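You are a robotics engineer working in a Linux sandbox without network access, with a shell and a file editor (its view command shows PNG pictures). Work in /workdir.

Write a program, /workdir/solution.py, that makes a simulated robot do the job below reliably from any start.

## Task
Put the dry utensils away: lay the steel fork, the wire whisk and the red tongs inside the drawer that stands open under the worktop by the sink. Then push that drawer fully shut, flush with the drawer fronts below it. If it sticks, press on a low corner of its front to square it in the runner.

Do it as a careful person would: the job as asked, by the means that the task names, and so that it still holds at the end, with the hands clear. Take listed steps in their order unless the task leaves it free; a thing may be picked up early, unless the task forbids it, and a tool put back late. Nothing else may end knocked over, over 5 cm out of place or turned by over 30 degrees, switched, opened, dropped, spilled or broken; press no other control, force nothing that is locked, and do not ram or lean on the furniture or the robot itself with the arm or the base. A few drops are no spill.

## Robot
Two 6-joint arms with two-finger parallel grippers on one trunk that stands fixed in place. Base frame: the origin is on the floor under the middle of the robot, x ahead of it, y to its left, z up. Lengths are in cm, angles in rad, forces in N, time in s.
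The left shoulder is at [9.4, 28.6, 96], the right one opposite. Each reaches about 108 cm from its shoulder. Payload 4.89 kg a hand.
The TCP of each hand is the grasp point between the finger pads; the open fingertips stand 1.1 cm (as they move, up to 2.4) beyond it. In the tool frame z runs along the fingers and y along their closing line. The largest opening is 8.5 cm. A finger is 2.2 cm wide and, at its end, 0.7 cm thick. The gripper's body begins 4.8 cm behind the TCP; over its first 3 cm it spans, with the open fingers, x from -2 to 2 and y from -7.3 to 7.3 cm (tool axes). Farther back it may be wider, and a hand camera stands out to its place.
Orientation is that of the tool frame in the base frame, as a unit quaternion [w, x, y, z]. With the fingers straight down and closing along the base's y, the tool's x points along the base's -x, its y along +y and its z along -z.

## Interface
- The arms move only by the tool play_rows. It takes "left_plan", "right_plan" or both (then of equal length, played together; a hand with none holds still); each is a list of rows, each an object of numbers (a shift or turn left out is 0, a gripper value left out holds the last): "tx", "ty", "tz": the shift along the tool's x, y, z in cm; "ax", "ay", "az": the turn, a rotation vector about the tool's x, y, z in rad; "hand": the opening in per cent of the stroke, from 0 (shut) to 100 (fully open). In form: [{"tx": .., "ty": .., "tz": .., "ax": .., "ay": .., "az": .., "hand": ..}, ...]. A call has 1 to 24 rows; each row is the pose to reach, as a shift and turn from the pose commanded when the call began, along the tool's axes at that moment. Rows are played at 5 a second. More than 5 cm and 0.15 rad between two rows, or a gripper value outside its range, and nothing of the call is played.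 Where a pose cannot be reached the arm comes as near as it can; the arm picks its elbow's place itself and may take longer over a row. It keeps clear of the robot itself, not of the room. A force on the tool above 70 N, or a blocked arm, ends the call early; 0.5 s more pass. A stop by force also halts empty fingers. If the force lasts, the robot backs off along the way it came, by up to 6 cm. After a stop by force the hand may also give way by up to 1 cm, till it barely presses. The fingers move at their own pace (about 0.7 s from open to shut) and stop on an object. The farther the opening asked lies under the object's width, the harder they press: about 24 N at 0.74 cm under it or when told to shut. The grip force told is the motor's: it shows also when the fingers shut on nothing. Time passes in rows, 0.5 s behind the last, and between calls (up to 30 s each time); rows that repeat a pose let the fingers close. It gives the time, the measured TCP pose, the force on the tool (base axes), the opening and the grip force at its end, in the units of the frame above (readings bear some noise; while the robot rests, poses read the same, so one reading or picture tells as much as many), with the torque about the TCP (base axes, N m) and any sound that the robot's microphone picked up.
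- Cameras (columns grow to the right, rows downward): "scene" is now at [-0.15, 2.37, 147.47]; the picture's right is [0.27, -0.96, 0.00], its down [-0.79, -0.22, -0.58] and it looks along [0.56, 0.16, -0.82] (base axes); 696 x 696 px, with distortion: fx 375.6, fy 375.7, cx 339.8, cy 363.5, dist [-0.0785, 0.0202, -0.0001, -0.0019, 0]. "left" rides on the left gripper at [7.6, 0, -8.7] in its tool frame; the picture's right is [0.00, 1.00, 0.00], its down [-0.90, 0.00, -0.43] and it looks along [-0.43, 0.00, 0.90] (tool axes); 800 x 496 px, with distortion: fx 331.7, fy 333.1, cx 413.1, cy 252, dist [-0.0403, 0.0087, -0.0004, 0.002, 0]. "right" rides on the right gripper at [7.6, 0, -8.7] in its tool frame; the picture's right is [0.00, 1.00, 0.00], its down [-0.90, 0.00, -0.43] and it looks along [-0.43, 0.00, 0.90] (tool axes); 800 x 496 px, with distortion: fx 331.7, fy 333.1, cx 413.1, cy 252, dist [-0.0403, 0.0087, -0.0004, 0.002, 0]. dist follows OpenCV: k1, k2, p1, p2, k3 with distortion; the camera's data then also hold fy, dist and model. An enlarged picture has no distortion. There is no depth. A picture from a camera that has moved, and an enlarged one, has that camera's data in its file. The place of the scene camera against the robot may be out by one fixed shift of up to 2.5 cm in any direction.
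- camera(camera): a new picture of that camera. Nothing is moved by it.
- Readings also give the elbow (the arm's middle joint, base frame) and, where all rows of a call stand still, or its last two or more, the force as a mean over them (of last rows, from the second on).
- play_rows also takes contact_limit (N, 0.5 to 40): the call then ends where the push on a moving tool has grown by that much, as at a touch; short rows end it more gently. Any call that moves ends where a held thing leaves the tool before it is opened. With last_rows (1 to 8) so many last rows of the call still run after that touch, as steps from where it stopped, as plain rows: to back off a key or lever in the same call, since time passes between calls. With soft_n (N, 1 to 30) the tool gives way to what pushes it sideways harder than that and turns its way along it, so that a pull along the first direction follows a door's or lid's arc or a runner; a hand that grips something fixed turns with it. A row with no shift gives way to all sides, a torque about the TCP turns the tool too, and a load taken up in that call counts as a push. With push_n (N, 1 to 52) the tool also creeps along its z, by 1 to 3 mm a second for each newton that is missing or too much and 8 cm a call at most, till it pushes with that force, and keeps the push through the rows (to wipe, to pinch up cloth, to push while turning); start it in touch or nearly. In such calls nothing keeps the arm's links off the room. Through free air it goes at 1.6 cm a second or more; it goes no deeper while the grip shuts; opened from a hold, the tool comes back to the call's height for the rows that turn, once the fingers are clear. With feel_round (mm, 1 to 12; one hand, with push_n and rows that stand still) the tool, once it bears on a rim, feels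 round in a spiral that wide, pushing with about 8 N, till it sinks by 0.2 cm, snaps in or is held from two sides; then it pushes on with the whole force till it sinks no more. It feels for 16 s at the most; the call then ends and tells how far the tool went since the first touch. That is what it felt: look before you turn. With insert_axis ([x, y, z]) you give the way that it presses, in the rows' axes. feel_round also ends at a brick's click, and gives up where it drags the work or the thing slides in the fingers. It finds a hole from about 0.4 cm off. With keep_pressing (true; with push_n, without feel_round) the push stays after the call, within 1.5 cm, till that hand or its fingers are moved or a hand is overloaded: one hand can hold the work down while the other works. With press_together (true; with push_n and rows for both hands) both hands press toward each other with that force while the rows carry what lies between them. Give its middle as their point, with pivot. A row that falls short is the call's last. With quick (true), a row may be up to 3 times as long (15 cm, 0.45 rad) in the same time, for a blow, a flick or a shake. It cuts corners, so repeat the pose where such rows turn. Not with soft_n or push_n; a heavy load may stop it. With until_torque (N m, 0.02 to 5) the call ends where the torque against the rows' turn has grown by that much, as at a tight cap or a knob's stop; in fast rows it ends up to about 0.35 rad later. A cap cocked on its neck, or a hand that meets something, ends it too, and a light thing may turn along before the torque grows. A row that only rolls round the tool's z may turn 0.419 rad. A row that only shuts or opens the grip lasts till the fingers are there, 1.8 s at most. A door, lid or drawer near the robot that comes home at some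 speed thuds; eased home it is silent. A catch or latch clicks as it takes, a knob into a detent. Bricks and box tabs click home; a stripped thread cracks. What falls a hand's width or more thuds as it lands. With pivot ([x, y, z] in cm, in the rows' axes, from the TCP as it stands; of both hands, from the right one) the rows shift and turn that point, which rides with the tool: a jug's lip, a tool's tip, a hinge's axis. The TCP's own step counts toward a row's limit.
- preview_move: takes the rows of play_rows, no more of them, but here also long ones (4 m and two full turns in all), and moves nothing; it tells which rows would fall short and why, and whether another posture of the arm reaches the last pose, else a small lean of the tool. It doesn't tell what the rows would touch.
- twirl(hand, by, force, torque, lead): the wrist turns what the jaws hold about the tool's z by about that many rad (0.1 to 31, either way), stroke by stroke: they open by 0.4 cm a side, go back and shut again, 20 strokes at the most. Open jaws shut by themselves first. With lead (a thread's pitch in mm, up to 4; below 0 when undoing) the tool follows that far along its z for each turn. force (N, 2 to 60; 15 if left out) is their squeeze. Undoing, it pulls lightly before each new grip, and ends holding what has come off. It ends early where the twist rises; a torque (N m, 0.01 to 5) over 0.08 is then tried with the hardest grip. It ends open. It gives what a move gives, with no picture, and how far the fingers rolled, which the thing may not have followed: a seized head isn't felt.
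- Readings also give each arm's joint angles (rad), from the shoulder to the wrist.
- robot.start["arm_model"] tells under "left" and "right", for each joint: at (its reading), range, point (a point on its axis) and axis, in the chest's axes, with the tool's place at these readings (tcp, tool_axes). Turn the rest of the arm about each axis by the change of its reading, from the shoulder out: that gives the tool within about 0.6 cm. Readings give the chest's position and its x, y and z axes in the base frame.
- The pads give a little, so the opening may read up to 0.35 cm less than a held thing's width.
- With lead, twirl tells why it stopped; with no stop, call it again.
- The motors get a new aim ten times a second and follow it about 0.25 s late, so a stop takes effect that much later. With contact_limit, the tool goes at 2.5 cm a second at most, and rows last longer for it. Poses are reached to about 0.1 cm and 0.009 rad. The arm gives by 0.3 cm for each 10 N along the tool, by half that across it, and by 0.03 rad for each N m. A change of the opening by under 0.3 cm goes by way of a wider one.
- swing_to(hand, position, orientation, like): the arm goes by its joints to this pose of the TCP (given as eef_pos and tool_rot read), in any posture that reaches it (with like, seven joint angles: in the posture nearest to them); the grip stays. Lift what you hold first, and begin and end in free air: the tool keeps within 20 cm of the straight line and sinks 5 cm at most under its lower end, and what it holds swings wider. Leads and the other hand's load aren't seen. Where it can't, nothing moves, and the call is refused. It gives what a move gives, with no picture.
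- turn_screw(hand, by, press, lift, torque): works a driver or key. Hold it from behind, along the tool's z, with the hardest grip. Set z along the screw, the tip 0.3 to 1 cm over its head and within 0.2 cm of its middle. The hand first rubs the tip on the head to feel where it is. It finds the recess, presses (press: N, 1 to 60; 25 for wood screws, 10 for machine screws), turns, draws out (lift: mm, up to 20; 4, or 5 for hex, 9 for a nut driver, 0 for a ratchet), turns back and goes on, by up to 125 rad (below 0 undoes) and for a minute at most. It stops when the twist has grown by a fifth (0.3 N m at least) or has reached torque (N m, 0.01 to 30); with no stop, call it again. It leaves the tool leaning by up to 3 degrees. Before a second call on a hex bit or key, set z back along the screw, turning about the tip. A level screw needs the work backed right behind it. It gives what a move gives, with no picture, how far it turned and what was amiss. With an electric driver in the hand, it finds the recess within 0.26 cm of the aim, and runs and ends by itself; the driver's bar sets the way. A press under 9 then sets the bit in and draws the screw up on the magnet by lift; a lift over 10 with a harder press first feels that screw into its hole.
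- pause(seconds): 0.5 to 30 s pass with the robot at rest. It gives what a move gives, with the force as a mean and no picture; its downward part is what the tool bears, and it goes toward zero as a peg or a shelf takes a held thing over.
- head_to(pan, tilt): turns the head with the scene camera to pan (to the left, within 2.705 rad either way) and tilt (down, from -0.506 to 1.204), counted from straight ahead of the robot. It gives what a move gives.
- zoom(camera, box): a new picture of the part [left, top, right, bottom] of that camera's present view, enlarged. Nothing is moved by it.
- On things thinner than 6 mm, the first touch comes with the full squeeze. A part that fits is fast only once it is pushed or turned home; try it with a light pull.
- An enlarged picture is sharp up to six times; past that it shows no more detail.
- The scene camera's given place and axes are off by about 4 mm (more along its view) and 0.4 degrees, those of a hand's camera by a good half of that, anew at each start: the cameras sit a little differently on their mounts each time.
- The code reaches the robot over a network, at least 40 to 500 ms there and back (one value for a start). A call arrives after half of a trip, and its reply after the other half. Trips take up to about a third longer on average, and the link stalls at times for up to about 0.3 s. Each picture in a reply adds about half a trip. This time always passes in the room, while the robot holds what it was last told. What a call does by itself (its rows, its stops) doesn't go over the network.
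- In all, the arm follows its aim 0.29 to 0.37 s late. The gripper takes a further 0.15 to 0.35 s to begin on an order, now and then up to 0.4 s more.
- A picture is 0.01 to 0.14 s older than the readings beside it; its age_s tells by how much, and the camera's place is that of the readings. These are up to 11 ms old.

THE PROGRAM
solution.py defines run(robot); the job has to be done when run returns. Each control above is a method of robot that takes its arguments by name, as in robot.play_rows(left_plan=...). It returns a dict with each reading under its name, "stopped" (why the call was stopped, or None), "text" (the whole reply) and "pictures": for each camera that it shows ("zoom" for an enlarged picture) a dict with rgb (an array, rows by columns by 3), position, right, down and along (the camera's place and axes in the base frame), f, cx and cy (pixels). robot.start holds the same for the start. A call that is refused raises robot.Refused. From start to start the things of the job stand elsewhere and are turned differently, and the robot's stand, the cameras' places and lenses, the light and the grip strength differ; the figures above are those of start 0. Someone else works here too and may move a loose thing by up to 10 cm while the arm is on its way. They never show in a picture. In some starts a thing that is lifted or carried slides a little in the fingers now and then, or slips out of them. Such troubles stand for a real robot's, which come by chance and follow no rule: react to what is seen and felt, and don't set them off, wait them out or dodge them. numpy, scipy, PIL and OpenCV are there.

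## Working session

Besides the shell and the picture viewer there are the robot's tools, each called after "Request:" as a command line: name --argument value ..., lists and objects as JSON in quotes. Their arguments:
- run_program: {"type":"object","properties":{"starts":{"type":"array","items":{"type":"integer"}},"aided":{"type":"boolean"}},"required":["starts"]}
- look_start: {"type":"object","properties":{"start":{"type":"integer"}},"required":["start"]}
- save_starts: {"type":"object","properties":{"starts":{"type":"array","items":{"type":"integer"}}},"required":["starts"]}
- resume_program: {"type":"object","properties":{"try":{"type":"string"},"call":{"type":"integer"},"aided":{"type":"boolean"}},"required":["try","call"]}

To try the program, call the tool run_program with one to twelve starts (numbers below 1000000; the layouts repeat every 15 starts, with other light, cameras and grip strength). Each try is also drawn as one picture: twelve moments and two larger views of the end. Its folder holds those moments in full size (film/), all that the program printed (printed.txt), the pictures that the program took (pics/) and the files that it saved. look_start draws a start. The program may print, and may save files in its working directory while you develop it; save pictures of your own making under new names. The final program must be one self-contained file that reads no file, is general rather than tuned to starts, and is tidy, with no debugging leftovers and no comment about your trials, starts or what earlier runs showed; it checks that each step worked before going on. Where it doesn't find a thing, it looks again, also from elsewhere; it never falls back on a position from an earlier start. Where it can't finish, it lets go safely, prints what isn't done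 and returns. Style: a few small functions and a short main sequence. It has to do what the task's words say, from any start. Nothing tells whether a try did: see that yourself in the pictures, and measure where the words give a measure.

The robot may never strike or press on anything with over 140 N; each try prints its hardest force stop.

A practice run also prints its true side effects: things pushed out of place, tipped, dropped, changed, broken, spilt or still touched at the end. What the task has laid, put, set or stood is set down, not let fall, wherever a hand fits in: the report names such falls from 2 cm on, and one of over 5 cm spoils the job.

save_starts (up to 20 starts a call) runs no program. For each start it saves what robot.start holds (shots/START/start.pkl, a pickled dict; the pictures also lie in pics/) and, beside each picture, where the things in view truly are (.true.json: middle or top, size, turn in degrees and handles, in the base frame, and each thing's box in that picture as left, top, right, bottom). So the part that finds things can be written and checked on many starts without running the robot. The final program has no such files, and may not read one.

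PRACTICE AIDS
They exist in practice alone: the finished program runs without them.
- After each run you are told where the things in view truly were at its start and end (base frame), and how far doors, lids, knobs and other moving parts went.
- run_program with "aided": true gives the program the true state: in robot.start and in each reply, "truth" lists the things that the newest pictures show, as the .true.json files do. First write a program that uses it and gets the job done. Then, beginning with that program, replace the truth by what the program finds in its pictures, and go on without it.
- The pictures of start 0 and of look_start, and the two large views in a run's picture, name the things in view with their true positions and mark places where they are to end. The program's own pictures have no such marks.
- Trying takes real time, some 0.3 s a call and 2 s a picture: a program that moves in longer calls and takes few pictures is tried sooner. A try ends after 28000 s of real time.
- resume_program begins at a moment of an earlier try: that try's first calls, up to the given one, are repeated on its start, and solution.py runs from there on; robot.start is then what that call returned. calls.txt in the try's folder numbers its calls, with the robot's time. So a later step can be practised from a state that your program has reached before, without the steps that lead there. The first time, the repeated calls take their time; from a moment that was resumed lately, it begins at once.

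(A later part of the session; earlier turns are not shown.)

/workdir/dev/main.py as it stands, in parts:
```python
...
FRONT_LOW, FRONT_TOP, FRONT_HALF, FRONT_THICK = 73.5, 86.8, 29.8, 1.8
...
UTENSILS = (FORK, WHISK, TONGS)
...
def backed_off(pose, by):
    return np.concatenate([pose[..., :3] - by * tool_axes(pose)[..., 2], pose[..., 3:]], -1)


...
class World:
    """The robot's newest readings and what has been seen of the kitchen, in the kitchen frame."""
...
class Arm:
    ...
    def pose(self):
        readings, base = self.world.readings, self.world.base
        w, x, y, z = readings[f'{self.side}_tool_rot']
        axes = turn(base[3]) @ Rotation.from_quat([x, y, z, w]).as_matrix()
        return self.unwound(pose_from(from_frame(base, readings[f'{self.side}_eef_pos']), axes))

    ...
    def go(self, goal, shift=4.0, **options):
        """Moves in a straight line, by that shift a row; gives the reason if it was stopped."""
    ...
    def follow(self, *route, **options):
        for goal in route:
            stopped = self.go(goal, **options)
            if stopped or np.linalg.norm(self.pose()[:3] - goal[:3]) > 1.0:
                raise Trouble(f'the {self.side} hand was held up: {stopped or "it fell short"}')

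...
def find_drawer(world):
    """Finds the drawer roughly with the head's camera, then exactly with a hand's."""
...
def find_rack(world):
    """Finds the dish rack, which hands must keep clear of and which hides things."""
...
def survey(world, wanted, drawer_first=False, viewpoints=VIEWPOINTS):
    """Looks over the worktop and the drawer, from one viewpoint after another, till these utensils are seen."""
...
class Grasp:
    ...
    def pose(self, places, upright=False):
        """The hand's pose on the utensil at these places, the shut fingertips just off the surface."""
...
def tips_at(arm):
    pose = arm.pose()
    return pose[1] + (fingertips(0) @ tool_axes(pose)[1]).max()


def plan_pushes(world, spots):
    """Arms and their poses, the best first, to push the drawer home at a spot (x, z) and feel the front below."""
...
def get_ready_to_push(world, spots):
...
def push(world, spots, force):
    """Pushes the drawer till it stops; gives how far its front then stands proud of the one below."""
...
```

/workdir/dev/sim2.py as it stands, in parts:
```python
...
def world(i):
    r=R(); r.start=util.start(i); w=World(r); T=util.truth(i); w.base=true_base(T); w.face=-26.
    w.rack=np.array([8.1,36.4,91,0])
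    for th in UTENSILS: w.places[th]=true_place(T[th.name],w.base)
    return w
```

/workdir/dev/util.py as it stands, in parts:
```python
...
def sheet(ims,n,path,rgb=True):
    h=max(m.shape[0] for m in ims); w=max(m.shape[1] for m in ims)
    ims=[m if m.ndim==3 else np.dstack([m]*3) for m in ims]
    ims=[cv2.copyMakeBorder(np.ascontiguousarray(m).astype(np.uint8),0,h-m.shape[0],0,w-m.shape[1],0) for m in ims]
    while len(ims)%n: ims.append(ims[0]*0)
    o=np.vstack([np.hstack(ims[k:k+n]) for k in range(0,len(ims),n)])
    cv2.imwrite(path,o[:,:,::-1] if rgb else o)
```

View /workdir/runs/024_start168/film.png

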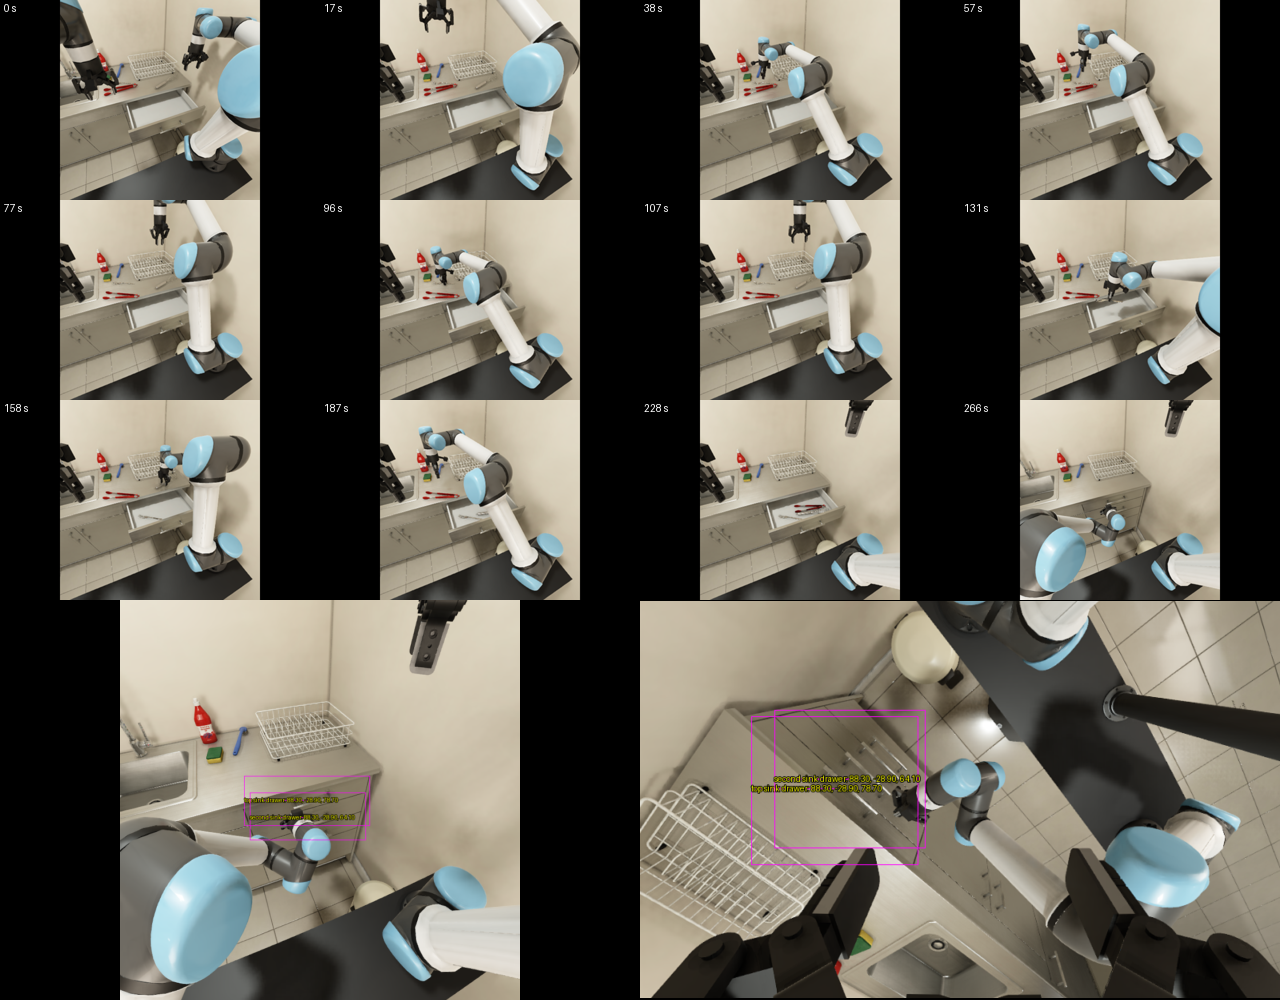

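```bash
cd /workdir/dev; sed -n 1,95p ../runs/024_start168/log.txt | cut -c1-190; python - <<'E'
import glob,re,collections
tot=collections.Counter(); 
for f in sorted(glob.glob('/workdir/runs/0[12]*/log.txt')):
    if int(f.split('/')[3][:3])<15: continue
    L=open(f).read().split('\n'); th=g=w=None
    for l in L:
        if '> plan_grasp' in l: th=l.split()[-1]
        if '< plan_grasp' in l and 'TROUBLE' not in l: g=re.sub(r'\s+',' ',l.split('plan_grasp ')[1]).split(' goal')[0]
        if '< take' in l and 'TROUBLE' not in l: w=l.split('take ')[1]
        if '> lay' in l: n0=int(l.split()[0])
        if '< lay' in l:
            bad='TROUBLE' in l; tot[th,bad]+=1
            if bad: print(f.split('/')[3],int(f.split('start')[1].split('/')[0])%15,th,g,w,int(l.split()[0])-n0,l.split('TROUBLE')[1][:60])
print(tot)
E
```

```text
0 > find_drawer
3 t=3 camera scene eye [  0.5  -3.6 148.8]
3 > fit_drawer
    match other 0.82 [ 38.6 -28.9  84.4] -90  0.3s
3 < fit_drawer True
6 t=8 zoom right eye [ -2.4 -13.5 135.7]
6 > fit_drawer
    match other 0.93 [  0.  -27.8  84.4] 0  0.5s
6 < fit_drawer True
6 < find_drawer base [-28.8 -63.7   0.   90.2] face -26.4 true [-28.9 -63.6   0.   90. ]
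8 t=11 zoom right eye [  9.1   1.3 144.4]
    match other 0.98 [  7.9  36.  103.2] 0  0.0s
8 > survey
10 t=12 zoom right eye [  6.    4.2 134.2]
    match tongs 0.23 [-17.2  12.7  91. ] -14 true [-28.   14.   92.5] err -10.8 1.4 166deg 0.2s
    match whisk 0.94 [13.   8.7 91. ] 23 true [12.7  9.2 93.7] err 0.1 -0.5 4deg 0.9s
    match fork 0.32 [-18.2  21.3  91. ] -13 true [-24.1  22.9  92.1] err -6.1 -0.6 -173deg 0.4s
12 t=17 zoom right eye [-19.7  -9.4 142.4]
    match tongs 1.05 [-27.8  13.6  91. ] -180 true [-28.   14.   92.5] err -0.2 0.4 -0deg 0.4s
    match fork 0.67 [-24.2  22.5  91. ] 159 true [-24.1  22.9  92.1] err -0.1 0.4 -1deg 0.5s
14 t=19 zoom right eye [ -4.7   0.9 137.7]
    match fork 0.84 [-23.6  22.3  91. ] 161 true [-24.1  22.9  92.1] err -0.7 0.3 1deg 0.5s
14 < survey 
14 > plan_grasp fork
14 < plan_grasp right at -1.3 flip 3 pitch -12 roll 0 o3.2 goal [-14.  -12.   76.8 135. ]
16 t=25 camera right eye [-24.6  22.9 116.5]
    match fork 1.03 [-24.4  23.2  91. ] 161 true [-24.1  22.9  92.1] err 0.4 -0.2 1deg 0.3s
19 t=29 camera right eye [-27.3  24.2 108.7]
    match fork 0.98 [-24.1  23.   91. ] 160 true [-24.1  22.9  92.1] err 0.1 -0.2 -0deg 0.2s
19 > take
21 t=33   stop: row 10 (right hand): TOUCH [] [array([-22.5,  22.4,  93.5,   0.1,   0.2,  -0.3])]
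23 t=34 camera right eye [-27.7  24.4 103.8]
    match fork 0.89 [-23.9  22.9  91. ] 160 true [-24.1  22.9  92.1] err -0.1 -0.1 -1deg 0.2s
24 < take [8.51, 0.86]
24 > lay
25 < lay TROUBLE the fork slipped out
25 > clear_hands
27 < clear_hands 
27 > survey
30 t=45 zoom right eye [  5.9   4.  134.4]
    match fork 0.32 [-17.8  21.3  91. ] -11 true [-23.6  22.9  92.1] err -5.9 -0.6 -170deg 0.5s
32 t=48 zoom right eye [-19.3  -9.4 142.3]
    match fork 0.70 [-23.8  22.7  91. ] 159 true [-23.6  22.9  92.1] err 0.2 0.3 0deg 0.5s
34 t=51 zoom right eye [ -5.    0.9 137.7]
    match fork 0.87 [-23.2  22.5  91. ] 161 true [-23.6  22.9  92.1] err -0.5 0.3 2deg 0.6s
34 < survey 
34 > plan_grasp fork
34 < plan_grasp right at 0.7 flip 3 pitch -12 roll 0 o1.9 goal [-14.  -12.   76.8 135. ]
36 t=57 camera right eye [-26.2  23.5 116.3]
    match fork 0.99 [-23.9  23.2  91. ] 160 true [-23.6  22.9  92.1] err 0.4 -0.2 1deg 0.3s
39 t=60 camera right eye [-28.3  24.8 108.8]
    match fork 0.97 [-23.6  23.1  91. ] 159 true [-23.6  22.9  92.1] err 0.0 -0.2 -0deg 0.3s
39 > take
41 t=64   stop: row 9 (right hand): TOUCH [] [array([-24. ,  23.2,  93.6,   0.1,   0.2,  -0.4])]
43 t=65 camera right eye [-29.   25.2 103.8]
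    match fork 0.96 [-23.3  22.9  91. ] 159 true [-23.6  22.9  92.1] err -0.3 -0.1 -0deg 0.2s
44 < take [8.51, 0.71]
44 > lay
46 t=70   stop: row 7 (right hand): the held thing left the tool [] [array([-18.3,  13.5,  98.4,   0.1,   0.2,  -0.5])]
46 < lay TROUBLE the right hand was held up: stopped in row 7 (right hand): the held thing left the tool; the commanded pose is now the measured one
46 > clear_hands
48 < clear_hands 
48 > survey
51 t=78 zoom right eye [  6.1   4.1 134.3]
    match fork 0.29 [-18.   20.6  91. ] -13 true [-23.7  22.4  92.1] err -6.0 -0.5 -171deg 0.4s
53 t=82 zoom right eye [-19.5  -9.7 142.3]
    match fork 0.72 [-23.7  22.   91. ] 157 true [-23.7  22.4  92.1] err -0.2 0.3 -1deg 0.7s
55 t=84 zoom right eye [ -4.9   0.9 137.7]
    match fork 0.88 [-23.3  21.8  91. ] 159 true [-23.7  22.4  92.1] err -0.5 0.4 1deg 0.5s
55 < survey 
55 > plan_grasp fork
55 < plan_grasp right at -1.3 flip 0 pitch 0 roll -6 o3.2 goal [-14.  -12.   76.8 135. ]
57 t=89 camera right eye [-15.8  16.6 115.2]
    match fork 0.92 [-23.5  22.3  91. ] 158 true [-23.7  22.4  92.1] err -0.1 -0.0 0deg 0.3s
60 t=92 camera right eye [-15.8  17.6 107.1]
    match fork 0.91 [-23.8  22.4  91. ] 157 true [-23.7  22.4  92.1] err 0.1 0.0 -1deg 0.3s
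60 > take
62 t=96   stop: row 10 (right hand): TOUCH [] [array([-22.6,  21.6,  93.5,   0.1,  -0. ,   2.7])]
64 t=97 camera right eye [-16.   17.9 102.2]
    match fork 0.90 [-23.9  22.4  91. ] 158 true [-23.7  22.4  92.1] err 0.2 0.1 -0deg 0.2s
65 < take [8.51, 0.84]
65 > lay
66 < lay TROUBLE the fork slipped out
66 > clear_hands
68 < clear_hands 
68 > survey
71 t=108 zoom right eye [  6.    4.  134.7]
    match fork 0.30 [-16.7  20.   91. ] -16 true [-23.3  22.3  92.1] err -7.0 -0.5 -173deg 0.4s
73 t=110 zoom right eye [ -0.2  -4.4 143.5]
    match fork 0.80 [-22.6  21.6  91. ] 158 true [-23.3  22.3  92.1] err -0.9 0.3 1deg 0.6s
73 < survey 
73 > plan_grasp fork
73 < plan_grasp right at -1.3 flip 0 pitch -12 roll 0 o2.0 goal [-12.  -12.   76.8 150. ]
75 t=114 camera right eye [-10.   16.6 113.5]
    match fork 0.87 [-23.1  22.2  91. ] 158 true [-23.3  22.3  92.1] err -0.2 0.0 0deg 0.3s
019_start102 12 whisk right at -4.0 flip 0 pitch 0 roll 0 o5.2 [8.52, 2.0] 1  the whisk slipped out
019_start91 1 whisk left at -4.0 flip 3 pitch 25 roll 0 o5.2 [2.02, 8.5] 2  the left hand was held up: stopped in row 1 (left hand): th
019_start92 2 fork left at -1.3 flip 0 pitch 0 roll 0 o3.2 [0.89, 8.53] 2  the left hand was held up: stopped in row 8 (left hand): th
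020_start105 0 whisk left at -4.0 flip 3 pitch 0 roll 0 o5.2 [1.99, 8.53] 3  the left hand was held up: stopped in row 9 (left hand): th
020_start107 2 fork left at 0.7 flip 3 pitch -12 roll -25 o3.1 [0.44, 8.53] 12  the left hand was held up: stopped in row 7 (left hand): th
020_start107 2 fork left at 0.7 flip 0 pitch 0 roll 0 o3.1 [0.72, 8.47] 14  the fork did not come down in the hand
020_start107 2 fork left at -1.3 flip 3 pitch 0 roll 0 o2.0 [0.84, 8.47] 14  the fork did not come down in the hand
020_start107 2 fork left at 0.7 flip 0 pitch 0 roll 0 o3.1 [0.71, 8.47] 14  the fork did not come down in the hand
021_start120 0 fork left at -1.3 flip 0 pitch 0 roll 0 o3.2 [0.87, 8.53] 1  the fork slipped out
021_start120 0 fork left at -1.3 flip 3 pitch 0 roll 0 o2.0 [0.86, 8.53] 1  the fork slipped out
021_start120 0 fork left at -1.3 flip 3 pitch 12 roll 0 o3.2 [0.85, 8.53] 1  the fork slipped out
021_start126 6 fork right at -1.3 flip 3 pitch -12 roll -18 o3.2 [8.52, 0.78] 4  the right hand was held up: stopped in row 7 (right hand): 
022_start135 0 fork left at -1.3 flip 0 pitch 0 roll 0 o3.2 [0.84, 8.54] 1  the left hand was held up: stopped in row 4 (left hand): th
022_start135 0 whisk left at -4.0 flip 3 pitch 0 roll 0 o5.2 [2.02, 8.54] 3  the left hand was held up: stopped in row 8 (left hand): th
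022_start148 13 fork left at -1.3 flip 3 pitch 12 roll 0 o3.2 [0.86, 8.52] 2  the left hand was held up: stopped in row 3 (left hand): th
022_start148 13 fork left at -1.3 flip 0 pitch 25 roll 0 o3.2 [0.76, 8.52] 6  the left hand was held up: it fell short
022_start148 13 fork right at 0.7 flip 3 pitch -12 roll 0 o1.9 [8.51, 0.72] 6  the right hand was held up: it fell short
022_start148 13 whisk right at -4.0 flip 3 pitch 0 roll -12 o5.2 [8.51, 1.98] 2  the whisk slipped out
022_start154 4 fork left at -1.3 flip 0 pitch 0 roll 0 o3.2 [0.85, 8.52] 1  the left hand was held up: stopped in row 7 (left hand): th
024_start168 3 fork right at -1.3 flip 3 pitch -12 roll 0 o3.2 [8.51, 0.86] 1  the fork slipped out
024_start168 3 fork right at 0.7 flip 3 pitch -12 roll 0 o1.9 [8.51, 0.71] 2  the right hand was held up: stopped in row 7 (right hand): 
024_start168 3 fork right at -1.3 flip 0 pitch 0 roll -6 o3.2 [8.51, 0.84] 1  the fork slipped out
024_start170 5 fork right at -1.3 flip 3 pitch -12 roll 0 o3.2 [8.55, 0.81] 2  the right hand was held up: stopped in row 8 (right hand): 
Counter({('whisk', False): 80, ('fork', False): 79, ('tongs', False): 75, ('fork', True): 18, ('whisk', True): 5})
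```

```bash
cd /workdir/runs/024_start168; ls . film pics | head -80; sed -n 20,30p calls.txt | cut -c1-600
```

```text
.:
calls.txt
data.pkl
film
film.png
log.txt
pics
printed.txt
solution.py

film:
00_0s.png
01_17s.png
02_38s.png
03_57s.png
04_77s.png
05_96s.png
06_107s.png
07_131s.png
08_158s.png
09_187s.png
10_228s.png
11_266s.png

pics:
000_left.json
000_left.png
000_right.json
000_right.png
000_scene.json
000_scene.png
003_scene.json
003_scene.png
006_zoom.json
006_zoom.png
009_zoom.json
009_zoom.png
011_zoom.json
011_zoom.png
014_zoom.json
014_zoom.png
016_zoom.json
016_zoom.png
019_right.json
019_right.png
022_right.json
022_right.png
027_right.json
027_right.png
036_zoom.json
036_zoom.png
038_zoom.json
038_zoom.png
041_zoom.json
041_zoom.png
044_right.json
044_right.png
047_right.json
047_right.png
052_right.json
052_right.png
062_zoom.json
062_zoom.png
064_zoom.json
064_zoom.png
067_zoom.json
067_zoom.png
069_right.json
069_right.png
073_right.json
073_right.png
078_right.json
078_right.png
087_zoom.json
087_zoom.png
089_zoom.json
089_zoom.png
092_right.json
092_right.png
095_right.json
20 30.0 s play_rows
21 32.6 s play_rows
22 33.5 s play_rows
23 33.6 s camera
24 35.4 s play_rows
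25 36.7 s play_rows
26 38.3 s play_rows
27 39.4 s play_rows
28 43.6 s play_rows
29 45.1 s play_rows
30 45.2 s zoom
```

```bash
cd /workdir; cat > solution.py <<'E'
import numpy as np
from scipy.spatial.transform import Rotation
def show(r):
    print('t %.1f width %.2f gripf %.1f force %s stopped %s'%(r['clock'],r['right_grip_width'],r['right_gripper_force'],r['right_force'],r.get('stopped')),[l for l in r['text'].split('\n') if 'heard' in l])
def run(robot):
    r=robot.start; show(r)
    w,x,y,z=r['right_tool_rot']; A=Rotation.from_quat([x,y,z,w]).as_matrix()
    robot.zoom(camera='right',box=[310,230,510,380])
    up=lambda d:dict(zip(('tx','ty','tz'),(np.array([0,0,d])@A).tolist()))
    r=robot.play_rows(right_plan=[up(1.67),up(3.33),up(5)]); show(r)
    robot.zoom(camera='right',box=[260,150,560,400])
    r=robot.pause(seconds=1); show(r)
    robot.camera(camera='right')
E
```

```text
(no output)
```

Request:
resume_program --try "024_start168" --call 24

```text
start 168: the program ran to its end; ended at 39 s after 5 calls; force stops 0; side effects: none; picture: runs/025_start168/film.png
truly, at the start (base frame, cm): fork middle [86.5, -4.9, 92.1], turned 70.0 degrees; top sink drawer inside top [64.9, -28.9, 76.8], turned -90.0 degrees; whisk middle [72.7, -41.7, 93.7], turned -71.0 degrees; tongs middle [76.2, -1.0, 92.5], turned 90.0 degrees; top sink drawer middle [58.3, -28.9, 78.7], slid to 30.0 (shut 0.0, open 47.5)
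truly, at the end (base frame, cm): fork middle [86.5, -5.4, 92.1], turned 69.0 degrees; top sink drawer inside top [64.9, -28.9, 76.8], turned -90.0 degrees; whisk middle [72.7, -41.7, 93.7], turned -71.0 degrees; tongs middle [76.2, -1.0, 92.5], turned 90.0 degrees; top sink drawer middle [58.3, -28.9, 78.7], slid to 30.0 (shut 0.0, open 47.5); sponge middle [100.0, 8.0, 92.6]; dish brush middle [110.0, -5.0, 93.0], turned -20.0 degrees; dish rack middle [100.0, -37.0, 97.3], turned -90.0 degrees; washing-up liquid middle [118.0, 10.0, 102.2], turned -90.0 degrees; second sink drawer middle [88.3, -28.9, 64.1], slid to 0.0 (shut 0.0, open 47.5)
truly, parts that move: top sink drawer slides from 0 (shut) to 475 (open) mm: 300 at the start, 300 to 300 on the way, 300 at the end; second sink drawer slides from 0 (shut) to 475 (open) mm: 0 at the start, 0 to 0 on the way, 0 at the end
t 35.4 width 0.86 gripf 40.7 force [-0.4, 0.1, -0.2] stopped None []
t 36.8 width 0.00 gripf 30.1 force [0.1, -0.2, -0.1] stopped None []
t 38.5 width 0.00 gripf 30.5 force [-0.2, -0.5, 0.0] stopped None []
```

```bash
cd /workdir; cp dev/main.py /tmp/keep.py; ls runs/025_start168/pics runs/025_start168/film; cd dev; python - <<'E'
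import glob,cv2,util
fs=sorted(glob.glob('/workdir/runs/025_start168/pics/*zoom.png'))[-2:]
ims=[cv2.imread(f)[...,::-1].copy() for f in fs]; print(fs,[i.shape for i in ims])
util.sheet(ims,2,'/tmp/o.png')
E
```

```text
runs/025_start168/film:
00_0s.png
01_6s.png
02_6s.png
03_12s.png
04_19s.png
05_19s.png
06_25s.png
07_25s.png
08_33s.png
09_38s.png
10_38s.png
11_39s.png

runs/025_start168/pics:
031_zoom.json
031_zoom.png
033_zoom.json
033_zoom.png
036_right.json
036_right.png
['/workdir/runs/025_start168/pics/031_zoom.png', '/workdir/runs/025_start168/pics/033_zoom.png'] [(499, 800, 3), (499, 800, 3)]
```

View /tmp/o.png

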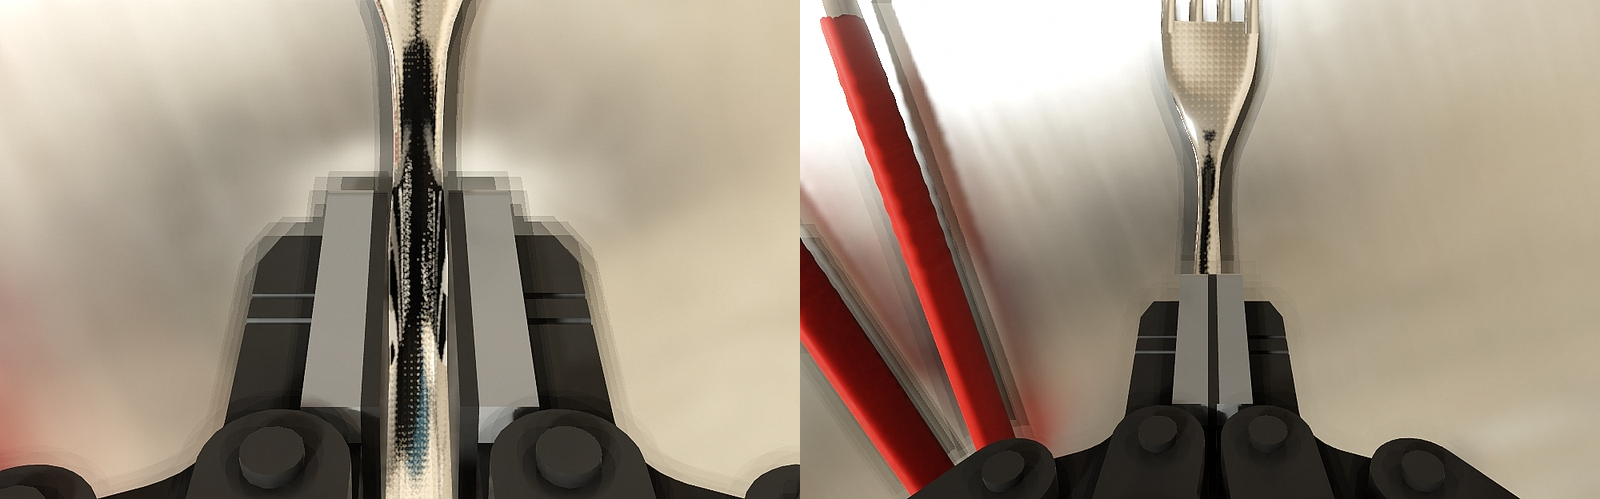

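```bash
cd /workdir; cat > dev/wrap_corner.py <<'E'
"""dev: leaves the utensils alone, pushes the drawer part of the way, then uses the low corners"""
import wrap,main
from wrap import *
def half_push(world,y):
    arm,(start,midway,nearly,home,below)=main.get_ready_to_push(world,[(x,z) for x in (-13,13,-18,-23) for z in (80,83)])
    arm.follow(start,shift=2); arm.go(midway,shift=1,contact_limit=20)
    arm.go(midway+(nearly-midway)*(y-(-10))/(2.5+10),shift=1,contact_limit=20)
    world.face=tips_at(arm); arm.go(backed_off(arm.pose(),10))
def run(robot):
    w=World(robot); main.find_drawer(w); main.find_rack(w); main.survey(w,list(UTENSILS))
    k=int(abs(w.readings['left_force'][0])*10+abs(w.readings['right_force'][1])*10)
    half_push(w,(-8,-3,1)[k%3]); print('face %.1f'%w.face)
    left,right=([(side*x,FRONT_LOW+z) for z in (2,4) for x in (27,24,20)] for side in (-1,1))
    for name,spots in (('right',right),('left',left))[::1 if k%2 else -1]:
        P=plan_pushes(w,spots); print(name,len(P),P and (P[0][0].side,P[0][1][1]))
        try: print(' proud %.2f'%main.push(w,spots,30))
        except Trouble as t: print(' ',t)
E
printf "import sys; sys.path.insert(0,'/workdir/dev')\nfrom wrap_corner import run\n" > solution.py
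```

```text
(no output)
```

Request:
run_program --starts '[180,181,183,185,186,187,191,192,193,194]' --aided true

```text
start 180: the program ran to its end; ended at 111 s after 47 calls; force stops 0; side effects: none; picture: runs/026_start180/film.png
truly, at the start (base frame, cm): fork middle [55.6, 54.2, 92.1], turned 126.0 degrees; top sink drawer inside top [59.2, 18.4, 76.8], turned -45.0 degrees; whisk middle [64.2, 22.6, 93.7], turned 173.0 degrees; tongs middle [41.7, 39.7, 92.5], turned -33.0 degrees; top sink drawer middle [54.5, 13.7, 78.7], slid to 30.0 (shut 0.0, open 47.5); dish rack middle [89.8, 37.5, 97.3], turned -45.0 degrees; sponge middle [58.0, 69.3, 92.6]; dish brush middle [74.2, 67.2, 93.0], turned 25.0 degrees; washing-up liquid middle [69.3, 83.4, 102.2], turned -45.0 degrees
truly, at the end (base frame, cm): fork middle [55.6, 54.2, 92.1], turned 126.0 degrees; whisk middle [64.2, 22.6, 93.7], turned 173.0 degrees; tongs middle [41.7, 39.7, 92.5], turned -33.0 degrees; top sink drawer middle [75.7, 34.9, 78.7], slid to -0.0 (shut 0.0, open 47.5); second sink drawer middle [75.7, 34.9, 64.1], slid to -0.0 (shut 0.0, open 47.5)
truly, parts that move: top sink drawer slides from 0 (shut) to 475 (open) mm: 300 at the start, -0 to 300 on the way, -0 at the end; second sink drawer slides from 0 (shut) to 475 (open) mm: 0 at the start, 0 to 0 on the way, -0 at the end; right sink cupboard door turns from 0 (shut) to 94 (open) degrees: 0 at the start, 0 to 0 on the way, 0 at the end; third sink drawer slides from 0 (shut) to 475 (open) mm: 0 at the start, 0 to 0 on the way, 0 at the end
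face -3.0
left 39 ('left', array([-26.3,  -7.5,  77.1,   0.7,   0.3,   2. ]))
 proud 0.03
right 9 ('right', array([19.3, -0.5, 77.1,  0.7, -0.3,  1.1]))
 proud 0.02

start 181: the program ran to its end; ended at 112 s after 51 calls; force stops 0; side effects: none; picture: runs/026_start181/film.png
truly, at the start (base frame, cm): fork middle [72.1, 32.1, 92.1], turned 130.0 degrees; top sink drawer inside top [80.4, -2.8, 76.8], turned -45.0 degrees; whisk middle [88.6, 0.8, 93.7], turned 138.0 degrees; tongs middle [59.0, 25.9, 92.5], turned 123.0 degrees; top sink drawer middle [75.7, -7.5, 78.7], slid to 30.0 (shut 0.0, open 47.5); sponge middle [79.2, 48.1, 92.6]
truly, at the end (base frame, cm): fork middle [72.1, 32.1, 92.1], turned 130.0 degrees; whisk middle [88.6, 0.8, 93.7], turned 138.0 degrees; tongs middle [59.0, 25.9, 92.5], turned 123.0 degrees; top sink drawer middle [96.9, 13.8, 78.7], slid to -0.0 (shut 0.0, open 47.5)
truly, parts that move: top sink drawer slides from 0 (shut) to 475 (open) mm: 300 at the start, -0 to 300 on the way, -0 at the end; second sink drawer slides from 0 (shut) to 475 (open) mm: 0 at the start, 0 to 0 on the way, -0 at the end; third sink drawer slides from 0 (shut) to 475 (open) mm: 0 at the start, 0 to 0 on the way, 0 at the end; right sink cupboard door turns from 0 (shut) to 94 (open) degrees: 0 at the start, 0 to 0 on the way, 0 at the end
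face -8.0
right 29 ('right', array([ 26.3, -12.5,  77.1,   0.7,  -0.3,   1.1]))
 proud 0.03
left 46 ('right', array([-27. ,  -0.5,  77.1,   0.8,   0. ,   1.6]))
 proud 0.01

start 183: the program ran to its end; ended at 137 s after 53 calls; force stops 0; side effects: none; picture: runs/026_start183/film.png
truly, at the start (base frame, cm): fork middle [86.5, -4.9, 92.1], turned 70.0 degrees; top sink drawer inside top [64.9, -28.9, 76.8], turned -90.0 degrees; whisk middle [72.7, -41.7, 93.7], turned -71.0 degrees; tongs middle [76.2, -1.0, 92.5], turned 90.0 degrees; top sink drawer middle [58.3, -28.9, 78.7], slid to 30.0 (shut 0.0, open 47.5)
truly, at the end (base frame, cm): fork middle [86.5, -4.9, 92.1], turned 70.0 degrees; whisk middle [72.7, -41.7, 93.7], turned -71.0 degrees; tongs middle [76.2, -1.0, 92.5], turned 90.0 degrees; top sink drawer middle [88.3, -28.9, 78.7], slid to -0.0 (shut 0.0, open 47.5)
truly, parts that move: top sink drawer slides from 0 (shut) to 475 (open) mm: 300 at the start, -0 to 300 on the way, -0 at the end; second sink drawer slides from 0 (shut) to 475 (open) mm: 0 at the start, 0 to 0 on the way, -0 at the end; third sink drawer slides from 0 (shut) to 475 (open) mm: 0 at the start, 0 to 0 on the way, 0 at the end; right sink cupboard door turns from 0 (shut) to 94 (open) degrees: 0 at the start, 0 to 0 on the way, 0 at the end
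face 1.1
right 8 ('right', array([19.3, -3.3, 77.1,  0.7, -0.3,  2.7]))
 proud -0.03
left 84 ('left', array([-27. ,  -0.5,  77.1,   0.8,   0. ,   1.6]))
 proud 0.00

start 185: the program ran to its end; ended at 112 s after 49 calls; force stops 0; side effects: none; picture: runs/026_start185/film.png
truly, at the start (base frame, cm): fork middle [81.9, 1.3, 92.1], turned 85.0 degrees; top sink drawer inside top [59.9, -23.9, 76.8], turned -90.0 degrees; whisk middle [63.6, -30.4, 93.7], turned -101.0 degrees; tongs middle [69.0, 10.9, 92.7], turned 82.0 degrees; top sink drawer middle [53.3, -23.9, 78.7], slid to 30.0 (shut 0.0, open 47.5)
truly, at the end (base frame, cm): fork middle [81.9, 1.3, 92.1], turned 85.0 degrees; whisk middle [63.6, -30.4, 93.7], turned -101.0 degrees; tongs middle [69.0, 10.9, 92.7], turned 82.0 degrees; top sink drawer middle [83.3, -23.9, 78.7], slid to -0.0 (shut 0.0, open 47.5)
truly, parts that move: top sink drawer slides from 0 (shut) to 475 (open) mm: 300 at the start, 0 to 300 on the way, -0 at the end; second sink drawer slides from 0 (shut) to 475 (open) mm: 0 at the start, 0 to 0 on the way, -0 at the end; third sink drawer slides from 0 (shut) to 475 (open) mm: 0 at the start, 0 to 0 on the way, 0 at the end; right sink cupboard door turns from 0 (shut) to 94 (open) degrees: 0 at the start, 0 to 0 on the way, 0 at the end
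face -3.0
right 5 ('right', array([25.7, -7.2, 77.1,  0.5, -0.6,  2.2]))
 proud -0.01
left 84 ('left', array([-27. ,  -0.6,  77.1,   0.8,   0. ,   1.6]))
 proud -0.04

start 186: the program ran to its end; ended at 112 s after 49 calls; force stops 0; side effects: none; picture: runs/026_start186/film.png
truly, at the start (base frame, cm): fork middle [88.8, 2.2, 92.1], turned 98.0 degrees; top sink drawer inside top [69.9, -23.9, 76.8], turned -90.0 degrees; whisk middle [73.5, -31.6, 93.7], turned -75.0 degrees; tongs middle [74.8, 11.7, 92.7], turned -114.0 degrees; top sink drawer middle [63.3, -23.9, 78.7], slid to 30.0 (shut 0.0, open 47.5)
truly, at the end (base frame, cm): fork middle [88.8, 2.2, 92.1], turned 98.0 degrees; whisk middle [73.5, -31.6, 93.7], turned -75.0 degrees; tongs middle [74.8, 11.7, 92.7], turned -114.0 degrees; top sink drawer middle [93.3, -23.9, 78.7], slid to -0.0 (shut 0.0, open 47.5); second sink drawer middle [93.3, -23.9, 64.1], slid to -0.0 (shut 0.0, open 47.5)
truly, parts that move: top sink drawer slides from 0 (shut) to 475 (open) mm: 300 at the start, -0 to 300 on the way, -0 at the end; second sink drawer slides from 0 (shut) to 475 (open) mm: 0 at the start, 0 to 0 on the way, -0 at the end; third sink drawer slides from 0 (shut) to 475 (open) mm: 0 at the start, 0 to 0 on the way, 0 at the end; right sink cupboard door turns from 0 (shut) to 94 (open) degrees: 0 at the start, 0 to 0 on the way, 0 at the end
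face 1.0
left 74 ('left', array([-27. ,  -3.4,  77.1,   0.8,   0. ,   1.6]))
 proud 0.02
right 4 ('right', array([19.3, -0.5, 77.1,  0.7, -0.3,  1.1]))
 proud 0.00

start 187: the program ran to its end; ended at 93 s after 34 calls; force stops 0; side effects: none; picture: runs/026_start187/film.png
truly, at the start (base frame, cm): fork middle [67.2, -6.4, 92.1], turned 8.0 degrees; top sink drawer inside top [49.9, -23.9, 76.8], turned -90.0 degrees; whisk middle [55.5, -32.1, 93.7], turned -102.0 degrees; tongs middle [58.5, 12.2, 92.7], turned -93.0 degrees; top sink drawer middle [43.3, -23.9, 78.7], slid to 30.0 (shut 0.0, open 47.5)
truly, at the end (base frame, cm): fork middle [67.2, -6.4, 92.1], turned 8.0 degrees; whisk middle [55.5, -32.1, 93.7], turned -102.0 degrees; tongs middle [58.5, 12.2, 92.7], turned -93.0 degrees; top sink drawer middle [73.3, -23.9, 78.7], slid to -0.0 (shut 0.0, open 47.5)
truly, parts that move: top sink drawer slides from 0 (shut) to 475 (open) mm: 300 at the start, -0 to 300 on the way, -0 at the end; right sink cupboard door turns from 0 (shut) to 94 (open) degrees: 0 at the start, 0 to 0 on the way, 0 at the end; second sink drawer slides from 0 (shut) to 475 (open) mm: 0 at the start, 0 to 0 on the way, -0 at the end; third sink drawer slides from 0 (shut) to 475 (open) mm: 0 at the start, 0 to 0 on the way, 0 at the end
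face -8.1
right 0 []
  no hand can push on that part of the drawer
left 23 ('left', array([-27. , -11.8,  77.7,   0.3,   0. ,   1.6]))
 proud -0.01

start 191: the program ran to its end; ended at 124 s after 49 calls; force stops 0; side effects: none; picture: runs/026_start191/film.png
truly, at the start (base frame, cm): fork middle [51.9, 48.1, 92.1], turned -56.0 degrees; top sink drawer inside top [59.2, 11.3, 76.8], turned -45.0 degrees; whisk middle [68.9, 12.7, 93.7], turned -66.0 degrees; tongs middle [46.4, 31.6, 92.3], turned -13.0 degrees; top sink drawer middle [54.5, 6.6, 78.7], slid to 30.0 (shut 0.0, open 47.5); sponge middle [58.0, 62.2, 92.6]; washing-up liquid middle [69.3, 76.4, 102.2], turned -45.0 degrees; dish brush middle [74.2, 60.1, 93.0], turned 25.0 degrees
truly, at the end (base frame, cm): fork middle [51.9, 48.1, 92.1], turned -56.0 degrees; whisk middle [68.9, 12.7, 93.7], turned -66.0 degrees; tongs middle [46.4, 31.6, 92.3], turned -13.0 degrees; top sink drawer middle [75.7, 27.9, 78.7], slid to -0.0 (shut 0.0, open 47.5); second sink drawer middle [75.7, 27.9, 64.1], slid to -0.0 (shut 0.0, open 47.5)
truly, parts that move: top sink drawer slides from 0 (shut) to 475 (open) mm: 300 at the start, 0 to 300 on the way, -0 at the end; second sink drawer slides from 0 (shut) to 475 (open) mm: 0 at the start, 0 to 0 on the way, -0 at the end; third sink drawer slides from 0 (shut) to 475 (open) mm: 0 at the start, 0 to 0 on the way, 0 at the end; right sink cupboard door turns from 0 (shut) to 94 (open) degrees: 0 at the start, 0 to 0 on the way, 0 at the end
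face -8.0
left 14 ('right', array([-19.3, -12.5,  77.1,   0.7,   0.3,   3.6]))
 proud 0.01
right 8 ('right', array([23.3, -0.7, 77.1,  0.7, -0.3,  1.1]))
 proud -0.02

start 192: the program ran to its end; ended at 96 s after 39 calls; force stops 0; side effects: none; picture: runs/026_start192/film.png
truly, at the start (base frame, cm): fork middle [76.5, 2.4, 92.1], turned 56.0 degrees; top sink drawer inside top [54.9, -28.9, 76.8], turned -90.0 degrees; whisk middle [65.2, -33.8, 93.7], turned -72.0 degrees; tongs middle [60.8, 5.8, 92.5], turned -92.0 degrees; top sink drawer middle [48.3, -28.9, 78.7], slid to 30.0 (shut 0.0, open 47.5)
truly, at the end (base frame, cm): fork middle [76.5, 2.4, 92.1], turned 56.0 degrees; whisk middle [65.2, -33.8, 93.7], turned -72.0 degrees; tongs middle [60.8, 5.8, 92.5], turned -92.0 degrees; top sink drawer middle [78.3, -28.9, 78.7], slid to 0.0 (shut 0.0, open 47.5); right sink cupboard door middle [58.5, 22.8, 44.3], turned to 0.0 degrees (shut 0.0, open 94.0)
truly, parts that move: top sink drawer slides from 0 (shut) to 475 (open) mm: 300 at the start, -0 to 300 on the way, 0 at the end; second sink drawer slides from 0 (shut) to 475 (open) mm: 0 at the start, 0 to 0 on the way, -0 at the end; right sink cupboard door turns from 0 (shut) to 94 (open) degrees: 0 at the start, 0 to 0 on the way, 0 at the end; third sink drawer slides from 0 (shut) to 475 (open) mm: 0 at the start, 0 to 0 on the way, 0 at the end
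face -3.0
left 97 ('left', array([-27.3,  -6.9,  77.7,   0.3,  -0.1,   1.1]))
 proud -0.00
right 0 []
  no hand can push on that part of the drawer

start 193: the program ran to its end; ended at 112 s after 50 calls; force stops 0; side effects: none; picture: runs/026_start193/film.png
truly, at the start (base frame, cm): fork middle [85.0, 3.1, 92.1], turned 98.0 degrees; top sink drawer inside top [59.9, -23.9, 76.8], turned -90.0 degrees; whisk middle [72.2, -33.1, 93.7], turned 88.0 degrees; tongs middle [71.4, -0.5, 92.5], turned 101.0 degrees; top sink drawer middle [53.3, -23.9, 78.7], slid to 30.0 (shut 0.0, open 47.5)
truly, at the end (base frame, cm): fork middle [85.0, 3.1, 92.1], turned 98.0 degrees; whisk middle [72.2, -33.1, 93.7], turned 88.0 degrees; tongs middle [71.4, -0.5, 92.5], turned 101.0 degrees; top sink drawer middle [83.3, -23.9, 78.7], slid to -0.0 (shut 0.0, open 47.5); second sink drawer middle [83.3, -23.9, 64.1], slid to -0.0 (shut 0.0, open 47.5)
truly, parts that move: top sink drawer slides from 0 (shut) to 475 (open) mm: 300 at the start, -0 to 300 on the way, -0 at the end; second sink drawer slides from 0 (shut) to 475 (open) mm: 0 at the start, 0 to 0 on the way, -0 at the end; right sink cupboard door turns from 0 (shut) to 94 (open) degrees: 0 at the start, 0 to 0 on the way, 0 at the end; third sink drawer slides from 0 (shut) to 475 (open) mm: 0 at the start, 0 to 0 on the way, 0 at the end
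face -7.9
left 107 ('right', array([-27.7, -12.5,  77.1,   0.7,  -0.3,   1.1]))
 proud 0.01
right 6 ('right', array([19.3, -0.5, 77.1,  0.7, -0.3,  1.1]))
 proud -0.03

start 194: the program ran to its end; ended at 113 s after 49 calls; force stops 0; side effects: none; picture: runs/026_start194/film.png
truly, at the start (base frame, cm): fork middle [82.8, 22.2, 92.1], turned -52.0 degrees; top sink drawer inside top [87.5, -9.8, 76.8], turned -45.0 degrees; whisk middle [100.5, -10.6, 93.7], turned -47.0 degrees; tongs middle [73.7, 10.6, 92.5], turned -49.0 degrees; top sink drawer middle [82.8, -14.5, 78.7], slid to 30.0 (shut 0.0, open 47.5)
truly, at the end (base frame, cm): fork middle [82.8, 22.2, 92.1], turned -52.0 degrees; whisk middle [100.5, -10.6, 93.7], turned -47.0 degrees; tongs middle [73.7, 10.6, 92.5], turned -49.0 degrees; top sink drawer middle [104.0, 6.7, 78.7], slid to -0.0 (shut 0.0, open 47.5); second sink drawer middle [104.0, 6.7, 64.1], slid to -0.0 (shut 0.0, open 47.5)
truly, parts that move: top sink drawer slides from 0 (shut) to 475 (open) mm: 300 at the start, 0 to 300 on the way, -0 at the end; second sink drawer slides from 0 (shut) to 475 (open) mm: 0 at the start, 0 to 0 on the way, -0 at the end; right sink cupboard door turns from 0 (shut) to 94 (open) degrees: 0 at the start, 0 to 0 on the way, 0 at the end; third sink drawer slides from 0 (shut) to 475 (open) mm: 0 at the start, 0 to 0 on the way, 0 at the end
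face -3.0
left 107 ('right', array([-27. ,  -7.4,  77.1,   0.8,   0. ,   1.6]))
 proud 0.01
right 20 ('right', array([26.3, -0.6, 77.1,  0.7, -0.3,  1.1]))
 proud 0.01
```

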